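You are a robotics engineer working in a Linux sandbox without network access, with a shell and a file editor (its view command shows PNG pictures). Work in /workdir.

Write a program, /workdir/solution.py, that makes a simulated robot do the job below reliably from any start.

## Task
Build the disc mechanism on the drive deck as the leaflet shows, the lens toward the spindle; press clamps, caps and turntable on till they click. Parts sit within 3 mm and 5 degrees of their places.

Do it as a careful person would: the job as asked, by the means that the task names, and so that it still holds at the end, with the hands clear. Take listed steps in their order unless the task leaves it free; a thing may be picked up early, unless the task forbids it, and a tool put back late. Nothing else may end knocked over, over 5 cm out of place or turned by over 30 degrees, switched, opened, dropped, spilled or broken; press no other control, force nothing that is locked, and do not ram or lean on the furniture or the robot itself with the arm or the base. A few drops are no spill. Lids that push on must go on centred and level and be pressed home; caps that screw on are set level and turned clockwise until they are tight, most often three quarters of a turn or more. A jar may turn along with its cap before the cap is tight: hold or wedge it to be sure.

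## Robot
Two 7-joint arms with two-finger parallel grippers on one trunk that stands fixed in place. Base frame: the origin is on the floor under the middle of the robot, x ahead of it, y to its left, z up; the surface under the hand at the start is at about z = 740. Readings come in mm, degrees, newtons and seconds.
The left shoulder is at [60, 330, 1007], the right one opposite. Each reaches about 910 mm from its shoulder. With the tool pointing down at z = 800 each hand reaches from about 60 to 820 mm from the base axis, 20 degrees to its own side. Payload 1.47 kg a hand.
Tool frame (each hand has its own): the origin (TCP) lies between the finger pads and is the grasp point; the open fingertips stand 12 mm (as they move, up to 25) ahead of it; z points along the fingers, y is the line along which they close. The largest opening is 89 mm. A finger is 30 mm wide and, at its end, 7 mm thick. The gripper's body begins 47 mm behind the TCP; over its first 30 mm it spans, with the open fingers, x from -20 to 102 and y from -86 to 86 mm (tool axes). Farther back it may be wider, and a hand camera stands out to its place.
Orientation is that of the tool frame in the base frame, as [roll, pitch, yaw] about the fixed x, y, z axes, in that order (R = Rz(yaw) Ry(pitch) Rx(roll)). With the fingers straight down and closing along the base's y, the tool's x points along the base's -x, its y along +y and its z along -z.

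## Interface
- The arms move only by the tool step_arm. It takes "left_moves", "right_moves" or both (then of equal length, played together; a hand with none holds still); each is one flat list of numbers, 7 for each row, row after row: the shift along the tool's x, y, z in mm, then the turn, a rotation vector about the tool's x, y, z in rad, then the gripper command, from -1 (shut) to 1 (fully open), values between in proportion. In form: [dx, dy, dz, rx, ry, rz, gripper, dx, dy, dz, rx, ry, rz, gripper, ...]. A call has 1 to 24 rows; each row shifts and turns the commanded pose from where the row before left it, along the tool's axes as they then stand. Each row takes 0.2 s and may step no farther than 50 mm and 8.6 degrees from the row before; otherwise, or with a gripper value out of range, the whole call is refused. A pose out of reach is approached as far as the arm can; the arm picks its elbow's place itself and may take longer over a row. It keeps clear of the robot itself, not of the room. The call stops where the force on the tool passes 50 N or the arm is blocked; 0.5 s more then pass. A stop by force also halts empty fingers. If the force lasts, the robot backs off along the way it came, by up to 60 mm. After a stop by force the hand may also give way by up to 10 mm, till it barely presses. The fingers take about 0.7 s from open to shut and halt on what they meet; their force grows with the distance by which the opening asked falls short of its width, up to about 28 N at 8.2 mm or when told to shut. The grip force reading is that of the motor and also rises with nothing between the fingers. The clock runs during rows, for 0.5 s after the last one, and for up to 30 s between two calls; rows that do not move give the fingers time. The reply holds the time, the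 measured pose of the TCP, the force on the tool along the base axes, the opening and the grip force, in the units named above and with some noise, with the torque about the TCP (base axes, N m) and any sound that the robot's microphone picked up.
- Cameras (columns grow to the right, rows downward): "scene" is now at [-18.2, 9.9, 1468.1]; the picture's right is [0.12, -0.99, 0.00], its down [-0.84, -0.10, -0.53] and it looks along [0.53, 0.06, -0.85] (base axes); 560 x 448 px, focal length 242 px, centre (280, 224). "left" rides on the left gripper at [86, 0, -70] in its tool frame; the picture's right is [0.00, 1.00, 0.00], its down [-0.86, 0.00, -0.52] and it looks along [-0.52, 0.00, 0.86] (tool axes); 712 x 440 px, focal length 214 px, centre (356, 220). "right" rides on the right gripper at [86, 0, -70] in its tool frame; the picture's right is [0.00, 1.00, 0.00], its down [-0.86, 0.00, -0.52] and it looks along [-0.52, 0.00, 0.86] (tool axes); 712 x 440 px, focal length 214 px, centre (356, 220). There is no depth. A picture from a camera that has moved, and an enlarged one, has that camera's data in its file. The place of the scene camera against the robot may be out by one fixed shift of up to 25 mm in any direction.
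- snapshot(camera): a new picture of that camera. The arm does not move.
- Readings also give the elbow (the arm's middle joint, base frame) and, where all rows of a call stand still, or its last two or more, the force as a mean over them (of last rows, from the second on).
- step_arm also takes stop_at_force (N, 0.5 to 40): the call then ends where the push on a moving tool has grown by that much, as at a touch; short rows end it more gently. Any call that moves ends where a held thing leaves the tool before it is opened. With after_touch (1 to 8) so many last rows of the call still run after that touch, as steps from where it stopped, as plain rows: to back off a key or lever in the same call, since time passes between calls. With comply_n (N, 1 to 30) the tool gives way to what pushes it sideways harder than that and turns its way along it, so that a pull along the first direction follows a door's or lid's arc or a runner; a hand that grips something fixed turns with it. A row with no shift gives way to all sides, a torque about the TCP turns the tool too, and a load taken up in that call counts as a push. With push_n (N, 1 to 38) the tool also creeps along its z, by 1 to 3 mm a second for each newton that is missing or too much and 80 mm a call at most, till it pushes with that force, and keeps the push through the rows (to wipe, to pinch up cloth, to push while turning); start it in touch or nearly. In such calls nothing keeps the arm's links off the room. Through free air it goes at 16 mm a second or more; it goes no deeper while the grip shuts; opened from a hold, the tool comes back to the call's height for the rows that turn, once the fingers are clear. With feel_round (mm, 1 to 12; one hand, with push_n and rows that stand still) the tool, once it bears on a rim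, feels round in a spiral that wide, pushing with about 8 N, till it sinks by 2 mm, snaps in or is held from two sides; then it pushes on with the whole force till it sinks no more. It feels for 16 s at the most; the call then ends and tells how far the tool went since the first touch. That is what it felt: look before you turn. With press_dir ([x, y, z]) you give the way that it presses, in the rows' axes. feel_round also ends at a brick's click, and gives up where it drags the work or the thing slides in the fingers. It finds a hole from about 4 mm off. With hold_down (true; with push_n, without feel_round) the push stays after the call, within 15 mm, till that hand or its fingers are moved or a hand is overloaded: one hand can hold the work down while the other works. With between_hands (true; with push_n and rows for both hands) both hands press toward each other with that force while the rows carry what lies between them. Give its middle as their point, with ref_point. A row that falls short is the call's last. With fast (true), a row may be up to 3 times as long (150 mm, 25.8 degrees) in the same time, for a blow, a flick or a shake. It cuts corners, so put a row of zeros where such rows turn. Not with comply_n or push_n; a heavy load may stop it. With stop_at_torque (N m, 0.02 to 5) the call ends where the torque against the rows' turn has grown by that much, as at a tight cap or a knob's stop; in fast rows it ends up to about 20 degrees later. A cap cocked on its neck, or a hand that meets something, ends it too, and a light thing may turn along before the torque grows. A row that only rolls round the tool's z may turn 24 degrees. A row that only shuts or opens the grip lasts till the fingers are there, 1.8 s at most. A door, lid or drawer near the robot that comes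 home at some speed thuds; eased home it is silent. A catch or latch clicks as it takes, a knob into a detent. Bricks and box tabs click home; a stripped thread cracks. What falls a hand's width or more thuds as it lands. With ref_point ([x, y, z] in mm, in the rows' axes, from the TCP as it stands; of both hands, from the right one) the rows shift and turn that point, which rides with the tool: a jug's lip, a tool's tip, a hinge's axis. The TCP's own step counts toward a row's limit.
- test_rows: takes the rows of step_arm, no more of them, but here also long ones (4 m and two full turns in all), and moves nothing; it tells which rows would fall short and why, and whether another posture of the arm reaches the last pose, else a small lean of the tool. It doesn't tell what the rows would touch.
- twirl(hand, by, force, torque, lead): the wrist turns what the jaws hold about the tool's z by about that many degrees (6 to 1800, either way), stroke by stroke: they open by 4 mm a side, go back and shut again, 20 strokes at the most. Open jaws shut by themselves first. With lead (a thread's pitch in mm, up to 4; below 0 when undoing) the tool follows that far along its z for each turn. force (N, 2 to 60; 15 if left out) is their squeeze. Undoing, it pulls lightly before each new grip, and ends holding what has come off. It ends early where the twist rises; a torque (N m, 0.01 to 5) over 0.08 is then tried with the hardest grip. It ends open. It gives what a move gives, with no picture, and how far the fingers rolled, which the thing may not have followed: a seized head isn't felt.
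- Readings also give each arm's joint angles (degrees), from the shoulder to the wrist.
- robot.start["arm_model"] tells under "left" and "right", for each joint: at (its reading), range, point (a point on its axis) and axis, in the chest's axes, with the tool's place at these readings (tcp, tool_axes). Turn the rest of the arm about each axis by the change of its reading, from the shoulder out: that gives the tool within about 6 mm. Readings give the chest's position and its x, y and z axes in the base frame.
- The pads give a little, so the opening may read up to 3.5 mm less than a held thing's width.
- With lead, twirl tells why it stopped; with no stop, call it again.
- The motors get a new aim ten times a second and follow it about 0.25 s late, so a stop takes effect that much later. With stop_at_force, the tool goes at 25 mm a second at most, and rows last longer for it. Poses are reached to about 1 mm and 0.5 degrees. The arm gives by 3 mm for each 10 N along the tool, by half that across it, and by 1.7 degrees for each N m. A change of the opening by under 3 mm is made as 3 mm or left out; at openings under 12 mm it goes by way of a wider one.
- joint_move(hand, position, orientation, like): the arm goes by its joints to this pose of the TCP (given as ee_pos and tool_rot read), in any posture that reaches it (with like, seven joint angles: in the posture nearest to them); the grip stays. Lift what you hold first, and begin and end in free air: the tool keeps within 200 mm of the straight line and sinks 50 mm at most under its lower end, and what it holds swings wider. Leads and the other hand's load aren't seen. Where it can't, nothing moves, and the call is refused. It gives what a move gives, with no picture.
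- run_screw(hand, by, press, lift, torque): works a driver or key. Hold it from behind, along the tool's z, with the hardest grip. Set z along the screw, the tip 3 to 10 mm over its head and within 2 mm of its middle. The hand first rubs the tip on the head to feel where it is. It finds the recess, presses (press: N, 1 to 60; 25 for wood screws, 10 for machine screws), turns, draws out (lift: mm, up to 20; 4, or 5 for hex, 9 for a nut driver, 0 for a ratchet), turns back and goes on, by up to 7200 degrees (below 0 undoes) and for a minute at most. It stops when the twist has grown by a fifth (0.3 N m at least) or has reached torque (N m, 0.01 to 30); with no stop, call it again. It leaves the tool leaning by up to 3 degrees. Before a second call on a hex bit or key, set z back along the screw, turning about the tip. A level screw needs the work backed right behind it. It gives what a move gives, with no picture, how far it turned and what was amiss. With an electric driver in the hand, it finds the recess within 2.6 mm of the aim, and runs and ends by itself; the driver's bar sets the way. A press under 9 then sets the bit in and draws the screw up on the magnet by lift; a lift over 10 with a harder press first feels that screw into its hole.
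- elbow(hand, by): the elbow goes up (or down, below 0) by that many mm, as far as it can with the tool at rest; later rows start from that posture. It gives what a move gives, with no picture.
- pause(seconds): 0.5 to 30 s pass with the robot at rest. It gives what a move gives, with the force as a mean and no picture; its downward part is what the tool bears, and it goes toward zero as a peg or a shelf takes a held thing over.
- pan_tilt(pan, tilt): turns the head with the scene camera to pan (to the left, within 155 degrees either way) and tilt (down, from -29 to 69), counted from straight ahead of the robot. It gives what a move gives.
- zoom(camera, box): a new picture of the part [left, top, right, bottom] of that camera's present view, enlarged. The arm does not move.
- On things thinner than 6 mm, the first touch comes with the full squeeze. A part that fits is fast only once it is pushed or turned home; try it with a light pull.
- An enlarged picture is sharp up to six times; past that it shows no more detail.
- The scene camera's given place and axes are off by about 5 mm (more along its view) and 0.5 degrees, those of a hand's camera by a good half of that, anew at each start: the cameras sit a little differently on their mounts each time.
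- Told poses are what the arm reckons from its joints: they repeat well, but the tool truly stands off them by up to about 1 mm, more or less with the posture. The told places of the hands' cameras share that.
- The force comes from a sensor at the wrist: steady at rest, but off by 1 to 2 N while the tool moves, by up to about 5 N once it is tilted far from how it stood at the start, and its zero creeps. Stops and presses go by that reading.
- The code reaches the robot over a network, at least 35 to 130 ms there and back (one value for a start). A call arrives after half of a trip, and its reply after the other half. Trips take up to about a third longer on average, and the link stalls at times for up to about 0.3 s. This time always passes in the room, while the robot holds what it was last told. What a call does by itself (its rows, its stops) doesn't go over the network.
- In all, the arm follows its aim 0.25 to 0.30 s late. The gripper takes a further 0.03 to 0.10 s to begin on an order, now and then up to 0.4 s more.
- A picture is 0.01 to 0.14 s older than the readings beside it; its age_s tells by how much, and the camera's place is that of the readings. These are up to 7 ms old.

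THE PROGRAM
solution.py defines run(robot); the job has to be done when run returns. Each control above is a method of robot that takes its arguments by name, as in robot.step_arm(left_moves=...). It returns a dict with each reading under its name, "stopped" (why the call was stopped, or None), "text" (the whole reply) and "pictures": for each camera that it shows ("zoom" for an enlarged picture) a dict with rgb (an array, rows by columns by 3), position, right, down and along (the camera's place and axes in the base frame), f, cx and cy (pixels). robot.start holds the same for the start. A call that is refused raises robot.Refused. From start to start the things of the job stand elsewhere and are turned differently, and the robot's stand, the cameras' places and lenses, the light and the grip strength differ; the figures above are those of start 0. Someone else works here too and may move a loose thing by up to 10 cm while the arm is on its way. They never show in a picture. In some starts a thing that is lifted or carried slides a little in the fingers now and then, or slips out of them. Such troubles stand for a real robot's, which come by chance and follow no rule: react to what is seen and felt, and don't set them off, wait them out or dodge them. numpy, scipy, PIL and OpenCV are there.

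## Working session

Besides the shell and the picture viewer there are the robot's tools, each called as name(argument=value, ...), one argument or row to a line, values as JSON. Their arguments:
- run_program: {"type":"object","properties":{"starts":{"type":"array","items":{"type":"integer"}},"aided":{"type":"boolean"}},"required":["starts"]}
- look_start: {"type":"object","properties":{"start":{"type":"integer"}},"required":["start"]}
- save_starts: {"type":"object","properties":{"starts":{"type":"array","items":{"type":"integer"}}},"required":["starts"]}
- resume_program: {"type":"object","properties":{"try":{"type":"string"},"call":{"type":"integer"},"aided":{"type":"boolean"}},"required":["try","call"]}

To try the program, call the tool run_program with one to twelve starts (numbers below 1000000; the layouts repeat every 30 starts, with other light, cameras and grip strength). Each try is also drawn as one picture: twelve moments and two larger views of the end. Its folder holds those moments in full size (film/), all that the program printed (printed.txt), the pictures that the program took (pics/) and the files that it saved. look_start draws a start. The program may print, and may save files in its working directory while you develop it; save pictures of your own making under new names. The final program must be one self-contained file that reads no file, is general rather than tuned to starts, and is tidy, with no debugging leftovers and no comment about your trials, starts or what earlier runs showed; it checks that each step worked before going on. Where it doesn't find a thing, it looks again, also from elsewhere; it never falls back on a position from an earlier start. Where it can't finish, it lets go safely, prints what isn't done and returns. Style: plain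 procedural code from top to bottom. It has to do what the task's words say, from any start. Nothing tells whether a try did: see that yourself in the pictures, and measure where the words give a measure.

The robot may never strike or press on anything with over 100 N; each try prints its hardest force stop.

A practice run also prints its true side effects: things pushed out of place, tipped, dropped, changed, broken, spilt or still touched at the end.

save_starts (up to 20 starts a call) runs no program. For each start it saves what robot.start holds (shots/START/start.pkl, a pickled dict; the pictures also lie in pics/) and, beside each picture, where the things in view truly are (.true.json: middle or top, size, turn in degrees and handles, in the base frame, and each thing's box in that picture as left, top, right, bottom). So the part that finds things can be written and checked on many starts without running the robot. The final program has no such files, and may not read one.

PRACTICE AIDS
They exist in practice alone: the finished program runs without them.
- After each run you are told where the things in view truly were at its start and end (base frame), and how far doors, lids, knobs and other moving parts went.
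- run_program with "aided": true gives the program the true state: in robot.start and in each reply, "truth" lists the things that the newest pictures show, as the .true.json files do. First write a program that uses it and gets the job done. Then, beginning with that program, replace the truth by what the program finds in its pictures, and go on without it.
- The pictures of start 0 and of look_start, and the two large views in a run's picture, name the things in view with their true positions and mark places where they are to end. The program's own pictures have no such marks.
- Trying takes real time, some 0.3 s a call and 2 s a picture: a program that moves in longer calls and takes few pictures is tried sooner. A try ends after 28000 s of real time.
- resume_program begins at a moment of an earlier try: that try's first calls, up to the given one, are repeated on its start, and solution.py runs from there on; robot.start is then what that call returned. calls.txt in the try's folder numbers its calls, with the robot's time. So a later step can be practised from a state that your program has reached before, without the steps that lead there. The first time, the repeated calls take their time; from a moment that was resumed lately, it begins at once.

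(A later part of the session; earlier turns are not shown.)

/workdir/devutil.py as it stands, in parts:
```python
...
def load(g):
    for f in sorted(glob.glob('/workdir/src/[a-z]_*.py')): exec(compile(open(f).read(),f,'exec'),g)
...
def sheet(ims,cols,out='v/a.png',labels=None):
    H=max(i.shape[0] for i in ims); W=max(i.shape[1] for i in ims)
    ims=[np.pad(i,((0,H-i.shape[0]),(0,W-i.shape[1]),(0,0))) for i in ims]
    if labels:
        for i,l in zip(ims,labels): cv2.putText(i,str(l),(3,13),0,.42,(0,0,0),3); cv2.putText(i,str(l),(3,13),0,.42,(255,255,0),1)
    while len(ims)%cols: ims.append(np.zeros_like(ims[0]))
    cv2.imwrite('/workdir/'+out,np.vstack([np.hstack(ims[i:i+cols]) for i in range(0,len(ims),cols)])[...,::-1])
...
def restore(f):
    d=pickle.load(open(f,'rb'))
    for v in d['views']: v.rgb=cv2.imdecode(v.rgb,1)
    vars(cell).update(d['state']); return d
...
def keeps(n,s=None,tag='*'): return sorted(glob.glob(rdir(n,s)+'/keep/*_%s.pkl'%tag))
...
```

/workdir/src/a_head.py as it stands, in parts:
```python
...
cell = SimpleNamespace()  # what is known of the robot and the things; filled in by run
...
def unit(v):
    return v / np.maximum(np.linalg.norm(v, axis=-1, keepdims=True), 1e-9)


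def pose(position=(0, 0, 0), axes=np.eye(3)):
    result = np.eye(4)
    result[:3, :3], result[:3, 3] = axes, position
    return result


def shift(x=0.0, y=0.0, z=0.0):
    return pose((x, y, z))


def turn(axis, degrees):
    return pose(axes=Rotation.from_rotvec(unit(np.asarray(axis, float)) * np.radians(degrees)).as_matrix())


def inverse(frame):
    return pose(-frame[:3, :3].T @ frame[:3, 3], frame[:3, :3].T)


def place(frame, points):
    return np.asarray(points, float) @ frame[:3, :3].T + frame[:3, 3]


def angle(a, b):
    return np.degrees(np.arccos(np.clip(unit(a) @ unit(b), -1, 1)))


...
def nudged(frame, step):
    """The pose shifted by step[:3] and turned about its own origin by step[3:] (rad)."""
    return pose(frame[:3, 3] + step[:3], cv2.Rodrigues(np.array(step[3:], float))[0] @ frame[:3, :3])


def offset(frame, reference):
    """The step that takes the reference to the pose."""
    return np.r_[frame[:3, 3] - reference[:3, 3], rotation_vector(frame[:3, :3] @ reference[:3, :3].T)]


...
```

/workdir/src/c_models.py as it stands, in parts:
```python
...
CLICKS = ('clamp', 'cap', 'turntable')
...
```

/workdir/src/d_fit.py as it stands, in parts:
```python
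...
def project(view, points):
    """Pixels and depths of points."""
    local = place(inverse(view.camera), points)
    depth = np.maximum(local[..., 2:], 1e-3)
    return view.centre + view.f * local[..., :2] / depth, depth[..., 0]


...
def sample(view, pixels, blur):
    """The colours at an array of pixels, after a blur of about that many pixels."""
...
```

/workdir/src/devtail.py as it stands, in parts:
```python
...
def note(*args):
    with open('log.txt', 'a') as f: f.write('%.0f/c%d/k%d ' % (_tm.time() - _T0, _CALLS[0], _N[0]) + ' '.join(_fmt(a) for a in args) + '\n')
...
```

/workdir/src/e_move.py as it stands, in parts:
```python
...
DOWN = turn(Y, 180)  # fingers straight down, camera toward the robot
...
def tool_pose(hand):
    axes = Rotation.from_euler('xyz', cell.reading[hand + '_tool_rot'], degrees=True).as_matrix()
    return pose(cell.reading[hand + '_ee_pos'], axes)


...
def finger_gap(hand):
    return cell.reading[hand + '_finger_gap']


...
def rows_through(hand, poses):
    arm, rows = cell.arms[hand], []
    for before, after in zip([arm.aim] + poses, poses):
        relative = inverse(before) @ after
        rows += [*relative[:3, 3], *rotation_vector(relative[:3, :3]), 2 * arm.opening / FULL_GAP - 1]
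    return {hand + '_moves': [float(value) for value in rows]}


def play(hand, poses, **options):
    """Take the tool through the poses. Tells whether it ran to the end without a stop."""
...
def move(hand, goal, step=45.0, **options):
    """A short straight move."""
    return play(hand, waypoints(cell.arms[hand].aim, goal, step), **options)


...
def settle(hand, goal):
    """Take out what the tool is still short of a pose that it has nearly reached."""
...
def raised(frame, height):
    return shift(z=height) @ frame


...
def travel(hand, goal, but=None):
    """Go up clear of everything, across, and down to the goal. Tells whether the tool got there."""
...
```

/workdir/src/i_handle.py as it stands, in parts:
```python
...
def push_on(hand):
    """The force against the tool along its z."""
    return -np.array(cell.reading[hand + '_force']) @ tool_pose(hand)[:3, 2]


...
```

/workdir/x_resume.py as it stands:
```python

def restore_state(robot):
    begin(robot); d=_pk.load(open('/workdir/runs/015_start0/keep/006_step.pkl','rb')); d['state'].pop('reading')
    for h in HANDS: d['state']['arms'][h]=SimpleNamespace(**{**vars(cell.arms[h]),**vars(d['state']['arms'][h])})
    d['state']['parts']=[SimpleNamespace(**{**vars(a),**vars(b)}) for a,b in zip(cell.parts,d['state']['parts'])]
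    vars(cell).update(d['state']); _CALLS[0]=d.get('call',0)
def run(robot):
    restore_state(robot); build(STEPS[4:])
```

```bash
cd /workdir && cat build.py resume.py devutil.py src/devtail.py summ.py step.py sub.py t4.py t5.py; ls; ls runs | tr '\n' ' '; df -h . | tail -1
```

```text
"""build.py [dev|final]: concatenate src into solution.py. note()/keep() lines are dev-only."""
import glob,sys,re
mode=sys.argv[1] if len(sys.argv)>1 else 'dev'
s=''.join(open(f).read() for f in sorted(glob.glob('/workdir/src/[a-z]_*.py')))
if mode=='dev':
    s+=open('/workdir/src/devtail.py').read()
    for extra in sys.argv[2:]: s+='\n'+open(extra).read()
else:
    s=''.join(l for l in s.splitlines(True) if not re.match(r'\s*(note|keep)\(',l))
open('/workdir/solution.py','w').write(s)
compile(s,'solution.py','exec')
"""resume.py RUN START STEPINDEX [extra.py]: build a solution that continues from the kept state before that step"""
import sys,subprocess
from devutil import *
n,s,i=map(int,sys.argv[1:4])
for f in keeps(n,s,'step'):
    d=pickle.load(open(f,'rb'))
    if sum(p.seat is not None for p in d['state']['parts'])==i: break
else: raise SystemExit('no such step')
open('x_resume.py','w').write(f'''
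def restore_state(robot):
    begin(robot); d=_pk.load(open({f!r},'rb')); d['state'].pop('reading')
    for h in HANDS: d['state']['arms'][h]=SimpleNamespace(**{{**vars(cell.arms[h]),**vars(d['state']['arms'][h])}})
    d['state']['parts']=[SimpleNamespace(**{{**vars(a),**vars(b)}}) for a,b in zip(cell.parts,d['state']['parts'])]
    vars(cell).update(d['state']); _CALLS[0]=d.get('call',0)
def run(robot):
    restore_state(robot); build(STEPS[{i}:])
''')
subprocess.run(['python3','build.py','dev','x_resume.py']+sys.argv[4:]); print('try',os.path.basename(rdir(n,s)),'call',d.get('call'))
import json,glob,cv2,numpy as np,pickle,sys,os,time,types
def loadpic(f):
    d=json.load(open(f[:-4]+'.json'))
    d={k:(np.array(v) if isinstance(v,list) else v) for k,v in d.items()}
    d['rgb']=cv2.imread(f)[...,::-1].copy(); return d
def source():
    return ''.join(open(f).read() for f in sorted(glob.glob('/workdir/src/[a-z]_*.py')))
def load(g):
    for f in sorted(glob.glob('/workdir/src/[a-z]_*.py')): exec(compile(open(f).read(),f,'exec'),g)
load(globals())
def overlay(view,items,gain=1.0,reach=None,crop=None,size=None):
    im=np.clip(view.rgb.astype('f4')*gain,0,255).astype('u1').copy(); allp=[]
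    for model,frame in items:
        e=edges_in_view(view,model,frame)
        if len(e)<1: continue
        px,_=project(view,place(frame,e[:,:3])); allp.append(px)
        q=match_edges(view,e,frame,reach)[3] if reach else np.ones(len(e))
        for p,w in zip(px,q): cv2.circle(im,(int(round(p[0]*16)),int(round(p[1]*16))),14,(255,0,255) if w<.4 else (0,255,0),-1,cv2.LINE_AA,4)
    if crop and allp:
        p=np.vstack(allp); c=(p.min(0)+p.max(0))/2; h=(p.max(0)-p.min(0)).max()/2*crop+4
        s=size/(2*h); im=cv2.warpAffine(im,np.array([[s,0,size/2-s*c[0]],[0,s,size/2-s*c[1]]]),(size,size),flags=cv2.INTER_AREA if s<1 else cv2.INTER_CUBIC)
    elif crop: im=cv2.resize(im,(size,size))
    return im
def sheet(ims,cols,out='v/a.png',labels=None):
    H=max(i.shape[0] for i in ims); W=max(i.shape[1] for i in ims)
    ims=[np.pad(i,((0,H-i.shape[0]),(0,W-i.shape[1]),(0,0))) for i in ims]
    if labels:
        for i,l in zip(ims,labels): cv2.putText(i,str(l),(3,13),0,.42,(0,0,0),3); cv2.putText(i,str(l),(3,13),0,.42,(255,255,0),1)
    while len(ims)%cols: ims.append(np.zeros_like(ims[0]))
    cv2.imwrite('/workdir/'+out,np.vstack([np.hstack(ims[i:i+cols]) for i in range(0,len(ims),cols)])[...,::-1])
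def edge_report(model,pairs,reaches=(1.,.6,.4,.25,.2),minq=.35):
    """per-edge offsets from (view, frame) pairs"""
    for e in edge_list(model.solids,model.marks,model.spacing):
        if len(e)<2: continue
        rnd=abs(e[0,3:]@e[-1,3:])<.9999
        c=e[:,:3].mean(0)
        if rnd: B=np.stack([np.tile(X,(len(e),1)),np.tile(Y,(len(e),1)),np.tile(Z,(len(e),1)),unit(e[:,:3]-c)],2)
        else: B=np.tile(np.eye(3)[None],(len(e),1,1))
        vis=[]
        for v,f in pairs:
            eye=place(inverse(f),v.camera[:3,3])
            vis.append((cast(model,eye,e[:,:3]-eye).min(1)>1)&in_sight(v,place(f,e[:,:3])))
        x=np.zeros(B.shape[2]); Q=[]
        for r in reaches:
            N=np.eye(len(x))*.3; b=-x*.02; Q=[]
            for (v,f),m in zip(pairs,vis):
                if m.sum()<2: continue
                e2=e[m].copy(); e2[:,:3]+=B[m]@x
                P,n,d,q=match_edges(v,e2,f,r); J=np.einsum('ni,nij->nj',n@f[:3,:3],B[m])
                N+=J.T@(J*q[:,None]); b+=J.T@(q*d); Q.append(q)
            x+=np.linalg.solve(N,b)
        if Q and np.concatenate(Q).mean()>minq and len(np.concatenate(Q))>6:
            if rnd: r=np.linalg.norm(e[0,:3]-c); print('circ',np.r_[c,r].round(1),'->',(np.r_[c,r]+x).round(2),'q%.2f'%np.concatenate(Q).mean())
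            else: print('line','xyz'[np.abs(e[0,3:]).argmax()],c.round(1),'->',(c+x).round(2),'q%.2f'%np.concatenate(Q).mean())
def alledges(m,eye): return np.vstack([m.edges,outline(m,eye)])
def param_fit(build,P,groups,reaches=(1.,.8,.6,.5,.4,.3,.25,.2,.15,.15),fixed=(),soft=1.0):
    """groups: list of dict(views, frame, known). P: dict of params"""
    names=[k for k in P if k not in fixed]; P=dict(P); n=len(names)
    for r in reaches:
        M=build(SimpleNamespace(**P)); Ms=[build(SimpleNamespace(**{**P,k:P[k]+1e-5})) for k in names]
        N=np.eye(n+6*len(groups)); N[:n,:n]*=soft/r**2; b=np.zeros(len(N)); Q=[]
        for gi,g in enumerate(groups):
            f=g['frame']; sl=slice(n+6*gi,n+6*gi+6); N[sl,sl]=firmness(4*r,20*r)+g['known'][1]; b[sl]=g['known'][1]@offset(g['known'][0],f)
            for v in g['views']:
                eye=place(inverse(f),v.camera[:3,3]); e=alledges(M,eye)
                m=(cast(M,eye,e[:,:3]-eye).min(1)>1)&in_sight(v,place(f,e[:,:3]))&(np.abs((unit(e[:,:3]-eye)*e[:,3:]).sum(1))<.96)
                if m.sum()<4: continue
                pts,nr,d,q=match_edges(v,e[m],f,r); nl=nr@f[:3,:3]
                J=np.zeros((m.sum(),len(N)))
                for j,M2 in enumerate(Ms):
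                    e2=alledges(M2,eye)
                    if e2.shape==e.shape:
                        dd=(e2[m,:3]-e[m,:3])/1e-5; dd[np.abs(dd).max(1)>50]=0; J[:,j]=(dd*nl).sum(1)
                J[:,sl]=np.c_[nr,np.cross(pts-f[:3,3],nr)]
                w=q/(.25+r)**2; N+=J.T@(J*w[:,None]); b+=J.T@(w*d); Q.append(q)
        x=np.linalg.solve(N,b)
        for j,k in enumerate(names): P[k]+=x[j]
        for gi,g in enumerate(groups): g['frame']=nudged(g['frame'],x[n+6*gi:n+6*gi+6])
    print(' '.join(f'{k}={P[k]:.2f}' for k in P),'| q %.2f'%np.concatenate(Q).mean())
    return P,build(SimpleNamespace(**P))
def note(*a): pass
def keep(*a,**k): pass
def restore(f):
    d=pickle.load(open(f,'rb'))
    for v in d['views']: v.rgb=cv2.imdecode(v.rgb,1)
    vars(cell).update(d['state']); return d
def rundir(n): return glob.glob('/workdir/runs/%03d_*'%n)[0]
def kept(n,i): return restore(glob.glob(rundir(n)+'/keep/%03d_*'%i)[0])
def rdir(n,s=None): return glob.glob('/workdir/runs/%03d_start%s'%(n,'*' if s is None else s))[0]
def keeps(n,s=None,tag='*'): return sorted(glob.glob(rdir(n,s)+'/keep/*_%s.pkl'%tag))
def K(n,s,i): return restore(glob.glob(rdir(n,s)+'/keep/%03d_*'%i)[0])
def ray(v,px,frame=np.eye(4)):
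    c=inverse(frame)@v.camera; return c[:3,3],unit(c[:3,:3]@np.r_[(np.array(px)-v.centre)/v.f,1])
def tri(rays):
    A=sum(np.eye(3)-np.outer(d,d) for o,d in rays); b=sum((np.eye(3)-np.outer(d,d))@o for o,d in rays); p=np.linalg.solve(A,b)
    return p.round(1),[round(np.linalg.norm(np.cross(p-o,d)),1) for o,d in rays]
KIND={'silver spindle motor':'spindle motor','gold gear motor':'gear motor','large cream gear':'cream gear','white gear':'white gear','orange gear':'orange gear','small blue gear':'blue gear','steel guide rail':'rail','laser pickup':'pickup','red gear cap':'cap','green rail clamp':'clamp','black turntable':'turntable'}
from truth import things as true_things
TILES={2:11,**{s:12 for s in (7,8,10,11,13,15,16,17,18)}}
def tiles(s,n=None):
    vs=[]
    for f in keeps(n or TILES[s],s,'tile'): vs+=restore(f)['views']
    return vs


import pickle as _pk, time as _tm, copy as _cp, os as _os
_T0 = _tm.time(); _N = [0]
def _fmt(a):
    if isinstance(a, (float, np.floating)): return '%.2f' % a
    if isinstance(a, np.ndarray) and a.shape == (4, 4): return 'pose(%s z%s h%.1f)' % (_fmt(a[:3, 3]), _fmt(a[:3, 2]), heading(a))
    if isinstance(a, np.ndarray) and a.shape == (6,): return '[%s | %s]' % (' '.join('%.2f' % v for v in a[:3]), ' '.join('%.2f' % v for v in np.degrees(a[3:])))
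    if isinstance(a, (np.ndarray, list, tuple)): return '[' + ' '.join(_fmt(v) for v in a) + ']'
    return str(a)
def note(*args):
    with open('log.txt', 'a') as f: f.write('%.0f/c%d/k%d ' % (_tm.time() - _T0, _CALLS[0], _N[0]) + ' '.join(_fmt(a) for a in args) + '\n')
def keep(tag, views, **extra):
    vs = [SimpleNamespace(**{**vars(v), 'blurred': {}, 'rgb': cv2.imencode('.jpg', v.rgb, [cv2.IMWRITE_JPEG_QUALITY, 96, cv2.IMWRITE_JPEG_SAMPLING_FACTOR, cv2.IMWRITE_JPEG_SAMPLING_FACTOR_444])[1]}) for v in views]
    state = {k: v for k, v in vars(cell).items() if k not in ('robot', 'reading')}
    state['reading'] = {k: v for k, v in cell.reading.items() if k != 'pictures'}
    _N[0] += 1
    _os.makedirs('keep', exist_ok=True)
    _pk.dump(dict(tag=tag, views=vs, state=state, call=_CALLS[0], **extra), open('keep/%03d_%s.pkl' % (_N[0], tag), 'wb'))
class _Spy:
    """logs every call that stops or says something unusual"""
    def __init__(self, robot): self._r = robot; self.start = robot.start; self.Refused = robot.Refused
    def __getattr__(self, name):
        f = getattr(self._r, name)
        def call(**k):
            _CALLS[0] += 1
            try: r = f(**k)
            except self._r.Refused as e:
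                note('  !refused', name, str(e)[:300]); raise
            if name not in ('zoom', 'snapshot'):
                extra = [l for l in r['text'].splitlines() if l.strip() and not l.startswith(('clock', 'left_', 'right_', 'chest', 'head pan', 'stops so far', 'stopped')) and 'joints allow' not in l]
                if r.get('stopped') or extra: note('  !call %d' % _CALLS[0], name, str(r.get('stopped')).split('; the commanded')[0].replace('the force on the tool changed by as much as was asked', 'touch'), ' / '.join(extra)[:400])
            if r.get('truth'): _TRUTH[:] = r['truth']
            return r
        return call
_CALLS = [0]; _TRUTH = []
_begin = begin
def begin(robot): _begin(_Spy(robot))
"""summ.py RUN [START..]: condensed log: one line per step, only anomalies in detail"""
import sys,glob,re
n=int(sys.argv[1])
for d in sorted(glob.glob('runs/%03d_start*'%n),key=lambda d:int(d.split('start')[1])):
    if sys.argv[2:] and d.split('start')[1] not in sys.argv[2:]: continue
    out=[];cur=''
    for l in open(d+'/log.txt'):
        w=l.split(); t=' '.join(w[1:])
        if w[1]=='STEP': out.append('%s:%s%s'%(w[2][:4],cur,'' if w[-1]=='True' else ' FAIL')); cur=''
        for k,c in [('examine','e'),('searched','S'),('no plan','N'),('no way','W'),('last look','l'),('gripped','g'),('touch','d'),('in hand','h'),('lowered','v'),('pressed','p'),('sits','s'),('LOST','LOST'),('!refused','R'),('tumbled','T'),('deck moved','M'),('nudge','U')]:
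            if t.startswith(k): cur+=c
        if 'left the tool' in t: cur+='!'
        if 'passed its limit' in t or 'blocked' in t: cur+='FORCE'
        if 'heard' in t and 'snap' not in t: cur+='<%s>'%t.split('heard:')[1].strip()[:20]
    print(d[5:],w[0],' '.join(out))
"""step.py RUN START INDEX [maxlines]: the log of one step"""
import sys
n,s,i=map(int,sys.argv[1:4]); k=0; out=[]
for l in open('runs/%03d_start%d/log.txt'%(n,s)):
    w=l.split()
    if k==i and w[1] not in('candidate','flat','after','left','right') and not(w[1]=='deck' and w[2] in('left','right')) and not l.strip().endswith('touch'): out.append(l.split('/',1)[1].rstrip().replace('.00','').replace('0.','.').replace('pose','')[:200] if 0 else l.split('/',1)[1].rstrip()[:190])
    if w[1]=='STEP': k+=1
print('\n'.join(out[:int(sys.argv[4]) if sys.argv[4:] else 999]))
def sub(f,a,b):
    s=open('/workdir/src/'+f).read(); assert s.count(a)==1,(f,s.count(a),a); open('/workdir/src/'+f,'w').write(s.replace(a,b))
def redo(f,name,new):
    """replace the top-level function `name` by the text"""
    import re
    s=open('/workdir/src/'+f).read(); i=s.index('def %s('%name); m=re.search(r'\n\n\n',s[i:]); j=i+m.end() if m else len(s)
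    open('/workdir/src/'+f,'w').write(s[:i]+(new.strip('\n')+'\n\n\n' if new.strip() else '')+s[j:])
from devutil import *
import devutil
for s in map(int,sys.argv[1:]):
    vs=tiles(s)
    f='v/parts%d.pkl'%s
    if os.path.exists(f): cell.parts=pickle.load(open(f,'rb'))
    else:
        cell.parts=[SimpleNamespace(kind=kind, frame=None, seat=None, failed=[]) for kind, _, _ in STEPS]
        identify(vs,False); pickle.dump(cell.parts,open(f,'wb'))
    out=[]; t0=time.time()
    for part,(k,seat,e) in zip(cell.parts,STEPS):
        p=choose_grip(part,seat); o=k[:4]
        if p is not None and p.home is None:
            arm=cell.arms[p.hand]; arm.grip=inverse(p.tool); arm.width=p.width; arm.aim=part.frame@p.tool
            o+=' %s%.0f t%.0f d%.1f>'%(p.hand[0],p.cost,*setting_down(k,arm.grip,p.width)[1:])
            t=next(free_spots(p.hand,part,seat),None)
            if t is None: o+='NOSPOT'; p=None
            else:
                o+='(%.0f)'%np.linalg.norm(t[:2,3]-arm.aim[:2,3])
                part.frame=landed(k,t@arm.grip); p=choose_grip(part,seat)
        o+=' NONE' if p is None else ' %s%.0f%s'%(p.hand[0],p.cost,'' if p.home is not None else ' AGAIN')
        if p: 
            for h in HANDS: cell.arms[h].parked=h!=p.hand
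        part.frame=cell.deck@seat; out.append(o)
    print(s,'%.0fs'%(time.time()-t0),'; '.join(out))
from devutil import *
import devutil
for s in map(int,sys.argv[1:]):
    vs=tiles(s); t0=time.time(); T=true_things(s); log=[]
    cell.parts=[SimpleNamespace(kind=KIND[t['name']],frame=None) for t in T if t['name'] in KIND]
    devutil.note=lambda *a: log.append(a)
    identify(vs,False); out=[]
    for k in SHAPES:
        tr=[np.array(t['centre']) for t in T if KIND.get(t['name'])==k]
        r=[(a[2],0,min(np.linalg.norm(middle_of(k,a[3])-c) for c in tr),0,place(inverse(cell.mat),a[3][:3,3])[:2].round()) for a in log if a[0]=='candidate' and a[1]==k and not a[4]]
        good=[x for x in r if x[2]<16][:len(tr)]; bad=[x for x in r if x[2]>=16]
        out.append('%s %s|%s'%(k[:4],' '.join('%.1f'%x[0]+('(d%.0f)'%x[2] if x[2]>3 else '') for x in good),' '.join('%.1f'%x[0] for x in bad[:1]))+(' MISS' if len(good)<len(tr) else '')+(' WRONG %s'%bad[0][4] if bad and (len(good)<len(tr) or bad[0][0]>min(x[0] for x in good)) else ''))
    print(s,'%.0f s'%(time.time()-t0),'; '.join(o for o in out if o[:4] in ('spin','rail','whit','pick') or 'W' in o or 'M' in o))
build.py
crop.py
devutil.py
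inhand.py
mont.py
o1.txt
o2.txt
pics
plotlay.py
resume.py
runs
shots
solution.py
src
start0
step.py
sub.py
summ.py
t10.py
t11.py
t12.py
t13.py
t14.py
t2.py
t3.py
t4.py
t5.py
t6.py
t7.py
t8.py
t9.py
t_bundle.py
t_ortho.py
truth.py
v
x1.py
x_rail.py
x_resume.py
002_start1 003_start0 004_start0 005_start0 006_start0 007_start0 008_start0 008_start2 009_start2 010_start18 010_start2 010_start6 011_start15 011_start2 012_start10 012_start11 012_start13 012_start15 012_start16 012_start17 012_start18 012_start7 012_start8 013_start0 014_start0 015_start0 016_start0 017_start1 017_start2 017_start3 017_start4 /dev/vda        252G  2.3G   79G   3% /
```

```bash
cd /workdir && python3 -c "
import pickle
s=pickle.load(open('shots/0/start.pkl','rb'))
import numpy as np
np.set_printoptions(precision=2,suppress=True)
for h in ('left','right'):
    m=s['arm_model'][h]
    print(h)
    for k in m: print(k, np.array(m[k]))
"; cat truth.py
```

```text
left
at [-62.73 -37.97  47.74 125.2   27.28  83.34 154.77]
range [[-175.  175.]
 [-116.  118.]
 [-175.  175.]
 [  -3.  181.]
 [-175.  175.]
 [ -95.  178.]
 [-175.  175.]]
point [[ 60.  330.    0. ]
 [ 60.  330.    0. ]
 [-22.6 169.8 231. ]
 [ 24.7 176.7 252.7]
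 [354.8 292.9 281.3]
 [354.8 292.9 281.3]
 [423.5 325.3 184.2]]
axis [[ 0.    0.   -1.  ]
 [-0.89  0.46  0.  ]
 [ 0.28  0.55 -0.79]
 [-0.33  0.83  0.46]
 [-0.9  -0.42  0.12]
 [-0.43  0.9   0.  ]
 [ 0.    0.    1.  ]]
slides [False False False False False False False]
tcp [423.5 325.3  34.4]
tool_axes [[-1.  0.  0.]
 [ 0.  1. -0.]
 [-0. -0. -1.]]
right
at [  48.19  -15.98  -10.13  113.74   -2.69   82.08 -141.06]
range [[-175.  175.]
 [-116.  118.]
 [-175.  175.]
 [  -3.  181.]
 [-175.  175.]
 [ -95.  178.]
 [-175.  175.]]
point [[  60.  -330.     0. ]
 [  60.  -330.     0. ]
 [   6.2 -390.1  281.7]
 [  46.2 -359.3  295.9]
 [ 321.2 -142.8  325. ]
 [ 321.2 -142.8  325. ]
 [ 380.2  -95.   227.9]]
axis [[ 0.    0.    1.  ]
 [-0.75  0.67  0.  ]
 [-0.18 -0.21  0.96]
 [-0.62  0.78  0.05]
 [ 0.77  0.62 -0.14]
 [-0.63  0.78  0.  ]
 [-0.    0.   -1.  ]]
slides [False False False False False False False]
tcp [379.8 -94.9  78.1]
tool_axes [[-1.  0.  0.]
 [ 0.  1.  0.]
 [-0.  0. -1.]]
import json,glob,numpy as np
def things(s):
    out=[]
    for c in ['right','left','scene']:
        for t in json.load(open(f'/workdir/shots/{s}/pics/000_{c}.true.json'))['things']:
            if not any(o['name']==t['name'] and o['centre']==t['centre'] for o in out): out.append(t)
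    return out
if __name__=='__main__':
    import sys
    for s in range(int(sys.argv[1]),int(sys.argv[2])):
        T=things(s)
        d=[t for t in T if t['name']=='drive deck'][0]
        print(s,len(T),'deck',d['centre'],d['yaw'],d['size'], '| odd:',[(t['name'],t['tilt'],t['foot_top_z']) for t in T if t['tilt']>1 or (t['foot_top_z'][0] not in (748,740))])
```

```bash
cd /workdir && cat inhand.py; export OMP_NUM_THREADS=1 OPENBLAS_NUM_THREADS=1; cat > t15.py <<'E'
from devutil import *
ims=[];lab=[]
for s in (1,2,3,4):
    for f in keeps(17,s,'held'):
        d=restore(f)
        if d['kind']!='rail': continue
        v=d['views'][0]; px=project(v,place(d['frame'],[[0,0,0]]))[0][0]
        im=v.rgb; c=int(px[0]); ims.append(im[:,max(c-60,0):c+60].copy()); lab.append('%d %s'%(s,os.path.basename(f)[:3]))
print(ims[0].shape,len(ims))
sheet(ims,len(ims),'v/a.png',lab)
E
python3 t15.py
```

```text
import sys,glob,re,collections
D=collections.defaultdict(list)
for n in sys.argv[1:]:
  for d in sorted(glob.glob('runs/%03d_start*'%int(n))):
    fresh=False
    for l in open(d+'/log.txt'):
        w=l.split()
        if w[1]=='examine': kind=re.search(r'examine ([a-z ]+)',l).group(1).strip()
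        if w[1]=='gripped': fresh=True
        if w[1:3]==['in','hand'] and fresh:
            v=[float(x) for x in re.findall(r'-?\d+\.\d+',l)]; fresh=False
            D[kind].append('%s(%.2f %.1f %.1f %.0f)'%(d.split('start')[1],max(v[:-6]),v[-6],v[-4],v[-2]))
for k in D: print(k,' '.join(D[k]))
(440, 120, 3) 14
```

View /workdir/v/a.png

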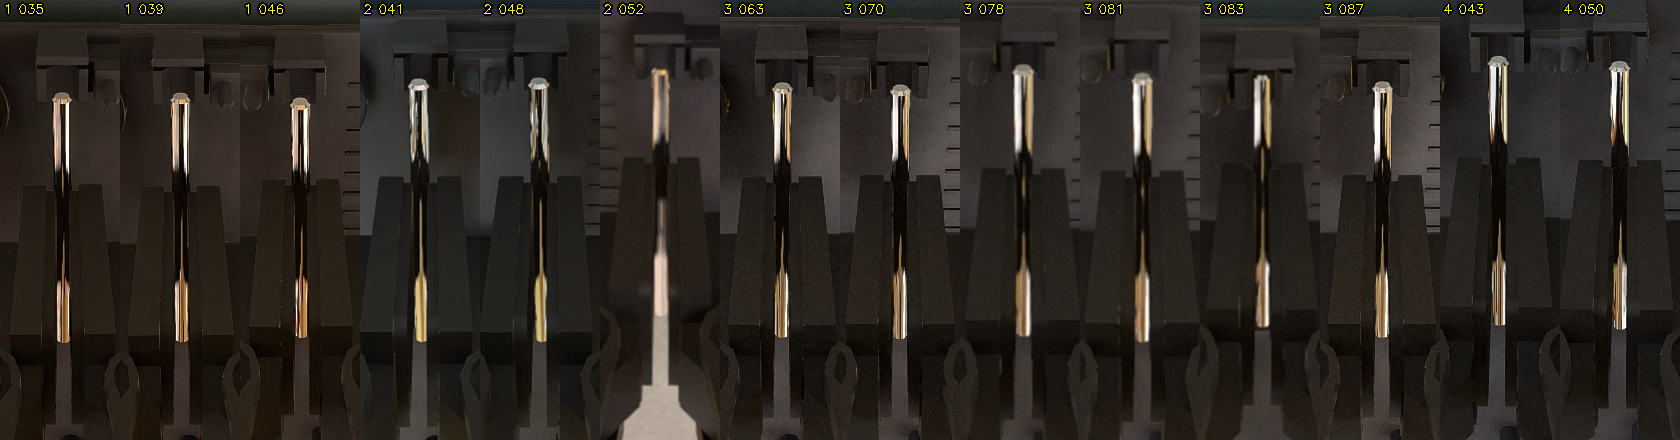

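```bash
cd /workdir && export OMP_NUM_THREADS=1 OPENBLAS_NUM_THREADS=1; cat > x_feel.py <<'E'
_rng=np.random.default_rng(1)
def lower(hand, goal):
    arm = cell.arms[hand]; top=tool_pose(hand); kind=arm.holds.kind
    offs = (1.8,) if kind in CLICKS else (1.2, 2.5) if 'motor' in kind else (2.0,)
    for n,off in enumerate(offs):
        a=_rng.random()*6.28; d=shift(off*np.cos(a),off*np.sin(a))
        if n: 
            move(hand, raised(arm.aim, top[2,3]-tool_pose(hand)[2,3]), 4); arm.aim=tool_pose(hand)
        settle(hand, d@top)
        move(hand, raised(arm.aim, goal[2,3]-top[2,3] - 2), 3, stop_at_force=6)
        note('lowered', off, d[:2,3], offset(tool_pose(hand), goal), cell.reading[hand + '_force'])
        if tool_pose(hand)[2,3]-goal[2,3]>1.2:
            t=cell.reading['clock']
            play(hand,[arm.aim]*2,push_n=12,feel_round=4)
            note('felt', cell.reading['clock']-t, offset(tool_pose(hand), goal), cell.reading[hand + '_force'], finger_gap(hand))
            reached=tool_pose(hand); arm.aim=reached@shift(z=0.3*push_on(hand)); move(hand,reached)
            note('eased', offset(tool_pose(hand), goal), cell.reading[hand + '_force'])
    return tool_pose(hand)[2, 3] - goal[2, 3]
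_build=build
def build(steps):
    hand='right'; sh=np.array([60,-330,0.])
    for yaw in (180,90,40):
        P=lambda r,z: pose(sh)@turn(Z,10)@shift(r,0,z)@turn(Z,yaw)@DOWN
        if not travel(hand,P(340,900)): note('no travel',yaw); continue
        rs=list(range(340,170,-10))
        r=cell.robot.test_rows(**rows_through(hand,[P(x,776) for x in rs]))
        print(yaw,r['text'][:1500])
    _build(steps)
E
python3 resume.py 17 1 0 x_feel.py
```

```text
try 017_start1 call 76
```

resume_program(
  try="017_start1",
  call=76,
)

```text
start 1: the program ran to its end; ended at 968 s after 697 calls; force stops 0; side effects: none; picture: runs/018_start1/film.png
truly, at the start (base frame, mm): drive deck middle [535.0, 37.0, 777.0], turned -11.0 degrees; silver spindle motor middle [459.0, -156.0, 760.0], turned 27.0 degrees; gold gear motor middle [695.0, -318.0, 759.0], turned -9.0 degrees; gold gear motor middle [577.0, -191.0, 759.0], turned 148.0 degrees; large cream gear middle [397.0, 427.0, 747.0], turned -155.0 degrees; white gear middle [435.0, 226.0, 755.0], turned -36.0 degrees; orange gear middle [355.0, 291.0, 755.0], turned 111.0 degrees; small blue gear middle [480.0, 455.0, 747.0], turned 159.0 degrees; steel guide rail middle [638.0, -385.0, 747.0], turned -99.0 degrees; steel guide rail middle [755.0, -226.0, 750.0], turned 28.0 degrees; laser pickup middle [522.0, -265.0, 757.0], turned 43.0 degrees; red gear cap middle [368.0, 233.0, 754.0], turned 154.0 degrees; red gear cap middle [543.0, 191.0, 754.0], turned -21.0 degrees; green rail clamp middle [541.0, -345.0, 752.0], turned -36.0 degrees; green rail clamp middle [620.0, -132.0, 752.0], turned 148.0 degrees; black turntable middle [594.0, 338.0, 755.0], turned 2.0 degrees
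truly, at the end (base frame, mm): drive deck middle [535.0, 37.0, 777.0], turned -11.0 degrees; silver spindle motor middle [536.0, 27.0, 780.0], turned 0.0 degrees; gold gear motor middle [628.0, 58.0, 779.0], turned -50.0 degrees; gold gear motor middle [441.0, 9.0, 779.0], turned 152.0 degrees; large cream gear middle [466.0, 57.0, 791.0], turned 151.0 degrees; white gear middle [603.0, 63.0, 791.0], turned -48.0 degrees; orange gear middle [461.0, 13.0, 791.0], turned 116.0 degrees; small blue gear middle [503.0, 75.0, 791.0], turned 163.0 degrees; steel guide rail middle [592.0, -4.0, 780.0], turned -11.0 degrees; steel guide rail middle [600.0, 35.0, 780.0], turned -11.0 degrees; laser pickup middle [597.0, 15.0, 783.0], turned -11.0 degrees; red gear cap middle [466.0, 57.0, 805.0], turned 124.0 degrees; red gear cap middle [603.0, 63.0, 805.0], turned -41.0 degrees; green rail clamp middle [563.0, 22.0, 789.0], turned -10.0 degrees; green rail clamp middle [630.0, 9.0, 789.0], turned -11.0 degrees; black turntable middle [536.0, 27.0, 791.0], turned -19.0 degrees
180 every row is in reach
90 every row is in reach
40 right hand would fall short: row 15, 16, 17 (row 15: joint 4 at its end (1 is at the shoulder); short by 6.0 mm and 0.0 degrees; another posture of the arm reaches the last pose)
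```

```bash
cd /workdir; python3 summ.py 18; grep -E "lowered|felt|eased|STEP|!call|pressed" runs/018_start1/log.txt | grep -v "touch $" | cut -d' ' -f2- | cut -c1-220 | head -100
```

```text
018_start1 1233/c773/k109 gear:elghvvs gear:elghvvs spin:elghvvs rail:elghvs rail:elghvs clam:elgRdelghvps clam:elgRdelghvps pick:elghvs crea:elghvs oran:elghvs whit:elghvs blue:elghvs cap:elghvpps cap:elghvppps turn:elghvpps
  !call 78 test_rows None every row is in reach
  !call 80 test_rows None every row is in reach
  !call 82 test_rows None right hand would fall short: row 15, 16, 17 (row 15: joint 4 at its end (1 is at the shoulder); short by 6.0 mm and 0.0 degrees; another posture of the arm reaches the last pose)
lowered 1.20 [-1.20 -0.09] [-0.76 -0.01 -0.07 | 0.30 -0.19 -0.07] [0.90 -0.60 2.90]
lowered 2.50 [2.38 -0.77] [2.44 -0.51 5.93 | 0.14 -0.03 -0.07] [-0.10 -0.40 0.30]
  !call 121 step_arm stopped in row 2 (right hand): it sank and bears again, or is held from two sides the right tool went since the first touch: [-2.9, -0.1, -6.0]
felt 4.70 [0.14 -0.51 0.13 | 0.33 0.35 -0.07] [-0.60 0.30 1.00] 24.10
eased [0.24 -0.41 0.13 | 0.36 0.26 -0.07] [-0.30 -0.20 0.40]
STEP gear motor True
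lowered 1.20 [0.74 0.94] [0.37 0.74 4.41 | -0.02 0.32 -0.29] [-0.30 -0.40 -0.10]
  !call 160 step_arm stopped in row 2 (right hand): it sank and bears again, or is held from two sides the right tool went since the first touch: [-0.2, 0.4, -4.2]
felt 9.30 [0.17 1.34 0.11 | -1.14 1.16 -0.08] [-0.40 -0.80 1.70] 23.70
eased [0.67 1.14 0.11 | -1.08 1.23 -0.08] [-1.70 -1.10 0.80]
lowered 2.50 [2.37 -0.80] [3.17 -0.46 5.81 | 0.49 0.15 -0.09] [0.00 -0.10 0.60]
  !call 168 step_arm stopped in row 2 (right hand): it sank and bears again, or is held from two sides the right tool went since the first touch: [-3.1, -0.3, -6.0]
felt 4.90 [-0.13 -0.46 -0.19 | 0.88 0.60 0.01] [0.40 0.00 0.00] 23.70
eased [-0.13 -0.46 -0.19 | 0.88 0.60 0.01] [0.40 0.00 0.00]
STEP gear motor True
lowered 1.20 [-0.45 1.11] [-0.28 0.33 3.68 | -0.07 -0.21 0.01] [1.30 -1.90 -0.90]
  !call 209 step_arm None the right tool went since the first touch: [1.0, -0.4, -4.9]
felt 17.30 [0.42 0.93 -0.22 | -0.37 0.97 0.91] [-10.30 -5.80 11.60] 24.10
eased [0.52 0.93 -0.22 | -0.45 1.08 1.21] [-7.80 -3.70 6.40]
lowered 2.50 [-2.21 1.16] [-2.18 1.93 5.28 | 0.09 -0.44 0.01] [0.20 -0.10 0.10]
  !call 215 step_arm stopped in row 2 (right hand): it sank and bears again, or is held from two sides the right tool went since the first touch: [1.3, -1.9, -5.9]
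felt 7.60 [-1.18 0.43 -0.72 | 0.11 -0.85 0.61] [0.60 0.20 -0.20] 24.10
eased [-1.18 0.43 -0.72 | 0.11 -0.85 0.61] [0.20 0.10 0.10]
STEP spindle motor True
lowered 2.00 [0.93 -1.77] [0.99 -0.96 3.36 | 0.31 -0.25 -0.02] [0.20 0.00 -0.30]
  !call 258 step_arm stopped in row 2 (right hand): it sank and bears again, or is held from two sides the right tool went since the first touch: [-0.4, 1.6, -4.5]
felt 10.30 [0.49 0.34 -1.44 | 0.01 1.43 -0.02] [-0.60 -0.70 0.80] 4.00
eased [0.59 0.34 -1.44 | 0.01 1.43 -0.02] [-0.50 -0.60 0.10]
STEP rail True
lowered 2.00 [-1.68 1.08] [-0.74 0.42 4.30 | -0.09 0.39 0.34] [0.90 0.10 -0.60]
  !call 301 step_arm stopped in row 2 (right hand): it sank and bears again, or is held from two sides the right tool went since the first touch: [-0.7, -0.4, -2.1]
felt 10.10 [-1.04 0.42 1.10 | 0.02 -0.65 -0.25] [-0.30 -1.20 -0.30] 4.00
eased [-1.04 0.42 1.10 | 0.02 -0.65 -0.25] [-0.20 -0.90 0.10]
STEP rail True
lowered 1.80 [-1.71 -0.55] [-0.73 -0.29 0.92 | 0.48 -0.60 0.35] [0.50 -1.00 4.90]
  !call 369 step_arm None heard: snap
pressed 15 812.00 [-5.30 -5.30 16.10] True
STEP clamp True
lowered 1.80 [1.77 0.31] [2.50 0.64 7.57 | -0.11 -0.03 -0.02] [0.00 0.10 0.30]
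  !call 436 step_arm stopped in row 2 (right hand): it sank and bears again, or is held from two sides the right tool went since the first touch: [-2.8, -1.2, -6.7]
felt 5.10 [-0.30 -0.36 1.07 | 0.29 -0.61 0.07] [0.10 -0.20 0.80] 8.80
eased [-0.20 -0.16 1.07 | 0.29 -0.61 0.07] [-0.30 -0.20 1.00]
  !call 438 step_arm None heard: snap
pressed 15 812.50 [-9.50 -5.50 15.60] True
STEP clamp True
lowered 2.00 [0.04 -2.00] [0.15 -1.09 0.30 | 0.03 -0.42 0.04] [-0.90 0.80 3.60]
STEP pickup True
lowered 2.00 [-1.94 -0.47] [-0.53 -1.46 22.47 | 0.04 0.25 -0.20] [0.30 0.30 0.40]
  !call 519 step_arm stopped in row 2 (left hand): it sank and bears again, or is held from two sides the left tool went since the first touch: [0.2, 2.3, -22.6]
felt 6.70 [0.17 0.64 -0.33 | -0.64 -0.08 -0.10] [0.10 0.20 0.80] 12.70
eased [0.37 0.44 -0.33 | -0.71 -0.15 -0.10] [0.50 0.20 0.20]
STEP cream gear True
lowered 2.00 [-0.96 1.76] [-0.83 1.08 17.08 | -0.21 0.19 -0.07] [0.40 0.20 0.10]
  !call 557 step_arm stopped in row 2 (left hand): it sank and bears again, or is held from two sides the left tool went since the first touch: [1.5, -1.6, -16.7]
felt 6.80 [0.27 -0.32 0.38 | -0.08 -0.30 -0.37] [0.50 0.80 1.00] 12.00
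eased [0.67 -0.42 0.38 | -0.18 -0.31 -0.37] [0.40 0.50 0.50]
STEP orange gear True
lowered 2.00 [0.47 -1.94] [0.38 -1.33 22.36 | -0.11 0.11 0.18] [0.60 0.20 0.50]
  !call 597 step_arm stopped in row 2 (left hand): it sank and bears again, or is held from two sides the left tool went since the first touch: [-1.0, 0.5, -0.2]
felt 9.90 [-0.22 -0.33 0.36 | -0.39 -1.64 0.08] [1.60 1.00 1.50] 12.00
eased [-0.22 -0.43 0.36 | -0.30 -1.68 0.08] [0.70 0.80 0.60]
STEP white gear True
lowered 2.00 [-0.65 1.89] [-0.20 0.43 0.32 | -0.46 -0.45 -0.45] [-0.40 -1.70 4.40]
STEP blue gear True
lowered 1.80 [-1.72 0.52] [-0.41 0.12 1.01 | 0.31 -0.15 -0.07] [1.30 0.00 0.90]
pressed 15 826.20 [-3.30 2.90 14.80] False
  !call 674 step_arm None heard: snap
pressed 24 824.00 [-6.40 4.80 22.30] True
STEP cap True
lowered 1.80 [1.20 1.34] [2.74 1.30 7.24 | -0.34 0.07 -0.30] [0.40 0.50 0.20]
  !call 714 step_arm stopped in row 2 (left hand): it sank and bears again, or is held from two sides the left tool went since the first touch: [-3.3, -0.9, -5.8]
felt 5.10 [-0.36 0.10 1.44 | -0.38 -0.69 -0.40] [0.30 1.20 1.70] 12.70
eased [-0.16 -0.00 1.44 | -0.42 -0.78 -0.40] [0.60 0.80 0.60]
pressed 15 826.60 [-7.70 4.90 16.10] False
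pressed 24 823.70 [-8.10 4.60 20.90] False
  !call 726 step_arm None heard: snap
pressed 26 835.20 [-11.90 5.70 25.40] True
STEP cap True
lowered 1.80 [-1.48 1.03] [-0.21 0.22 1.53 | -0.06 0.11 0.14] [-0.20 0.70 3.80]
  !call 763 step_arm None the left tool went since the first touch: [0.4, 0.5, -0.2]
felt 17.10 [0.29 0.72 1.33 | -0.14 -0.29 -0.06] [-2.70 0.60 8.00] 14.80
eased [0.49 0.82 1.23 | -0.23 -0.25 -0.26] [-1.50 -0.10 5.00]
pressed 15 812.90 [-6.10 2.80 14.90] False
  !call 767 step_arm None heard: snap
pressed 24 811.90 [-10.60 5.90 24.00] True
STEP turntable True
```

```bash
cd /workdir && export OMP_NUM_THREADS=1 OPENBLAS_NUM_THREADS=1
cat > t16.py <<'E'
from devutil import *
def rail_ends(view, frame):
    """Where along the rail's axis the view shows its two bright ends, and how plainly (0 to 1)."""
    steps = np.arange(-62, 62.1, 0.25)
    axis = place(frame, np.outer(steps, Z))
    across = unit(np.cross(frame[:3, 2], frame[:3, 3] - view.camera[:3, 3]))
    band = axis[:, None] + np.outer(np.linspace(-1.2, 1.2, 7), across)
    light = np.log(sample(view, project(view, band)[0], 0.7).max((1, 2)) + 40)
    rise = ndimage.gaussian_filter1d(light, 3, order=1) * 7.5
    ends, plain = [], []
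    for side in (-1, 1):
        weighted = -side * rise * np.exp(-0.5 * ((steps - side * 38.5) / 14) ** 2)
        best = weighted.argmax()
        slant = np.radians(angle(axis[best] - view.camera[:3, 3], frame[:3, 2]))
        ends.append(axis[best] - side * 1.4 * abs(1 / np.tan(slant)) * frame[:3, 2])
        plain.append(-side * rise[best])
    return np.array(ends), min(plain)
def fit_rail(view, frame):
    ends, plain = rail_ends(view, frame)
    across = unit(np.cross(frame[:3, 2], Z))
    def moved(values):
        return nudged(frame, np.r_[values[0] * frame[:3, 2], values[1] * across])
    def misfit(values):
        return (project(view, place(moved(values), [-37.5 * Z, 37.5 * Z]))[0] - project(view, ends)[0]).ravel()
    return moved(least_squares(misfit, [0, 0]).x), plain
for n,s in [(17,1),(17,2),(17,3),(17,4),(18,1)]:
    for f in keeps(n,s,'held')+keeps(n,s,'placed'):
        d=restore(f)
        if d['kind']!='rail': continue
        v=d['views'][0]; arm=cell.arms[v.hand]
        e=v.tool@arm.grip if d['tag']=='held' else d['frame']
        fr,p=fit_rail(v,e); o=offset(inverse(v.tool)@fr,inverse(v.tool)@e)
        print(n,s,os.path.basename(f),'plain %.2f x %.2f pitch %.1f'%(p,o[0],np.degrees(o[4])), 'prior z-axis',e[2,2].round(2))
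E
python3 t16.py
```

```text
17 1 035_held.pkl plain 0.78 x -0.51 pitch -0.6 prior z-axis 0.0
17 1 039_held.pkl plain 0.77 x -0.11 pitch -0.2 prior z-axis 0.0
17 1 046_held.pkl plain 0.76 x -0.00 pitch 0.8 prior z-axis 0.0
17 1 042_placed.pkl plain 0.87 x -0.84 pitch 0.2 prior z-axis 0.01
17 1 049_placed.pkl plain 0.77 x 0.54 pitch 1.3 prior z-axis -0.0
17 2 041_held.pkl plain 0.80 x -0.10 pitch -1.1 prior z-axis -0.01
17 2 048_held.pkl plain 0.79 x 0.22 pitch -0.9 prior z-axis -0.0
17 2 052_held.pkl plain 0.21 x -1.03 pitch -0.2 prior z-axis 0.0
17 2 044_placed.pkl plain 0.82 x -0.46 pitch -0.4 prior z-axis 0.01
17 2 055_placed.pkl plain 0.75 x -0.48 pitch -0.5 prior z-axis -0.0
17 3 063_held.pkl plain 0.77 x -0.56 pitch -0.8 prior z-axis 0.01
17 3 070_held.pkl plain 0.74 x -0.63 pitch -1.0 prior z-axis -0.0
17 3 078_held.pkl plain 0.71 x -0.00 pitch -1.0 prior z-axis -0.0
17 3 081_held.pkl plain 0.77 x -1.52 pitch -0.9 prior z-axis 0.0
17 3 083_held.pkl plain 0.85 x 0.43 pitch 2.5 prior z-axis 0.01
17 3 087_held.pkl plain 0.75 x -0.13 pitch -1.0 prior z-axis 0.0
17 3 066_placed.pkl plain 0.83 x -0.75 pitch 0.4 prior z-axis 0.0
17 3 090_placed.pkl plain 0.93 x -0.75 pitch 0.4 prior z-axis 0.0
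17 4 043_held.pkl plain 0.89 x 0.38 pitch -0.6 prior z-axis -0.0
17 4 050_held.pkl plain 0.96 x -0.69 pitch -0.8 prior z-axis 0.0
17 4 046_placed.pkl plain 1.03 x -1.84 pitch 0.8 prior z-axis 0.0
17 4 053_placed.pkl plain 0.74 x -7.15 pitch -3.7 prior z-axis -0.01
18 1 025_held.pkl plain 0.75 x -0.76 pitch -0.6 prior z-axis 0.0
18 1 032_held.pkl plain 0.72 x -1.33 pitch 0.6 prior z-axis -0.0
18 1 028_placed.pkl plain 0.86 x -0.68 pitch 0.1 prior z-axis 0.01
18 1 035_placed.pkl plain 1.01 x -1.09 pitch 0.8 prior z-axis 0.0
```

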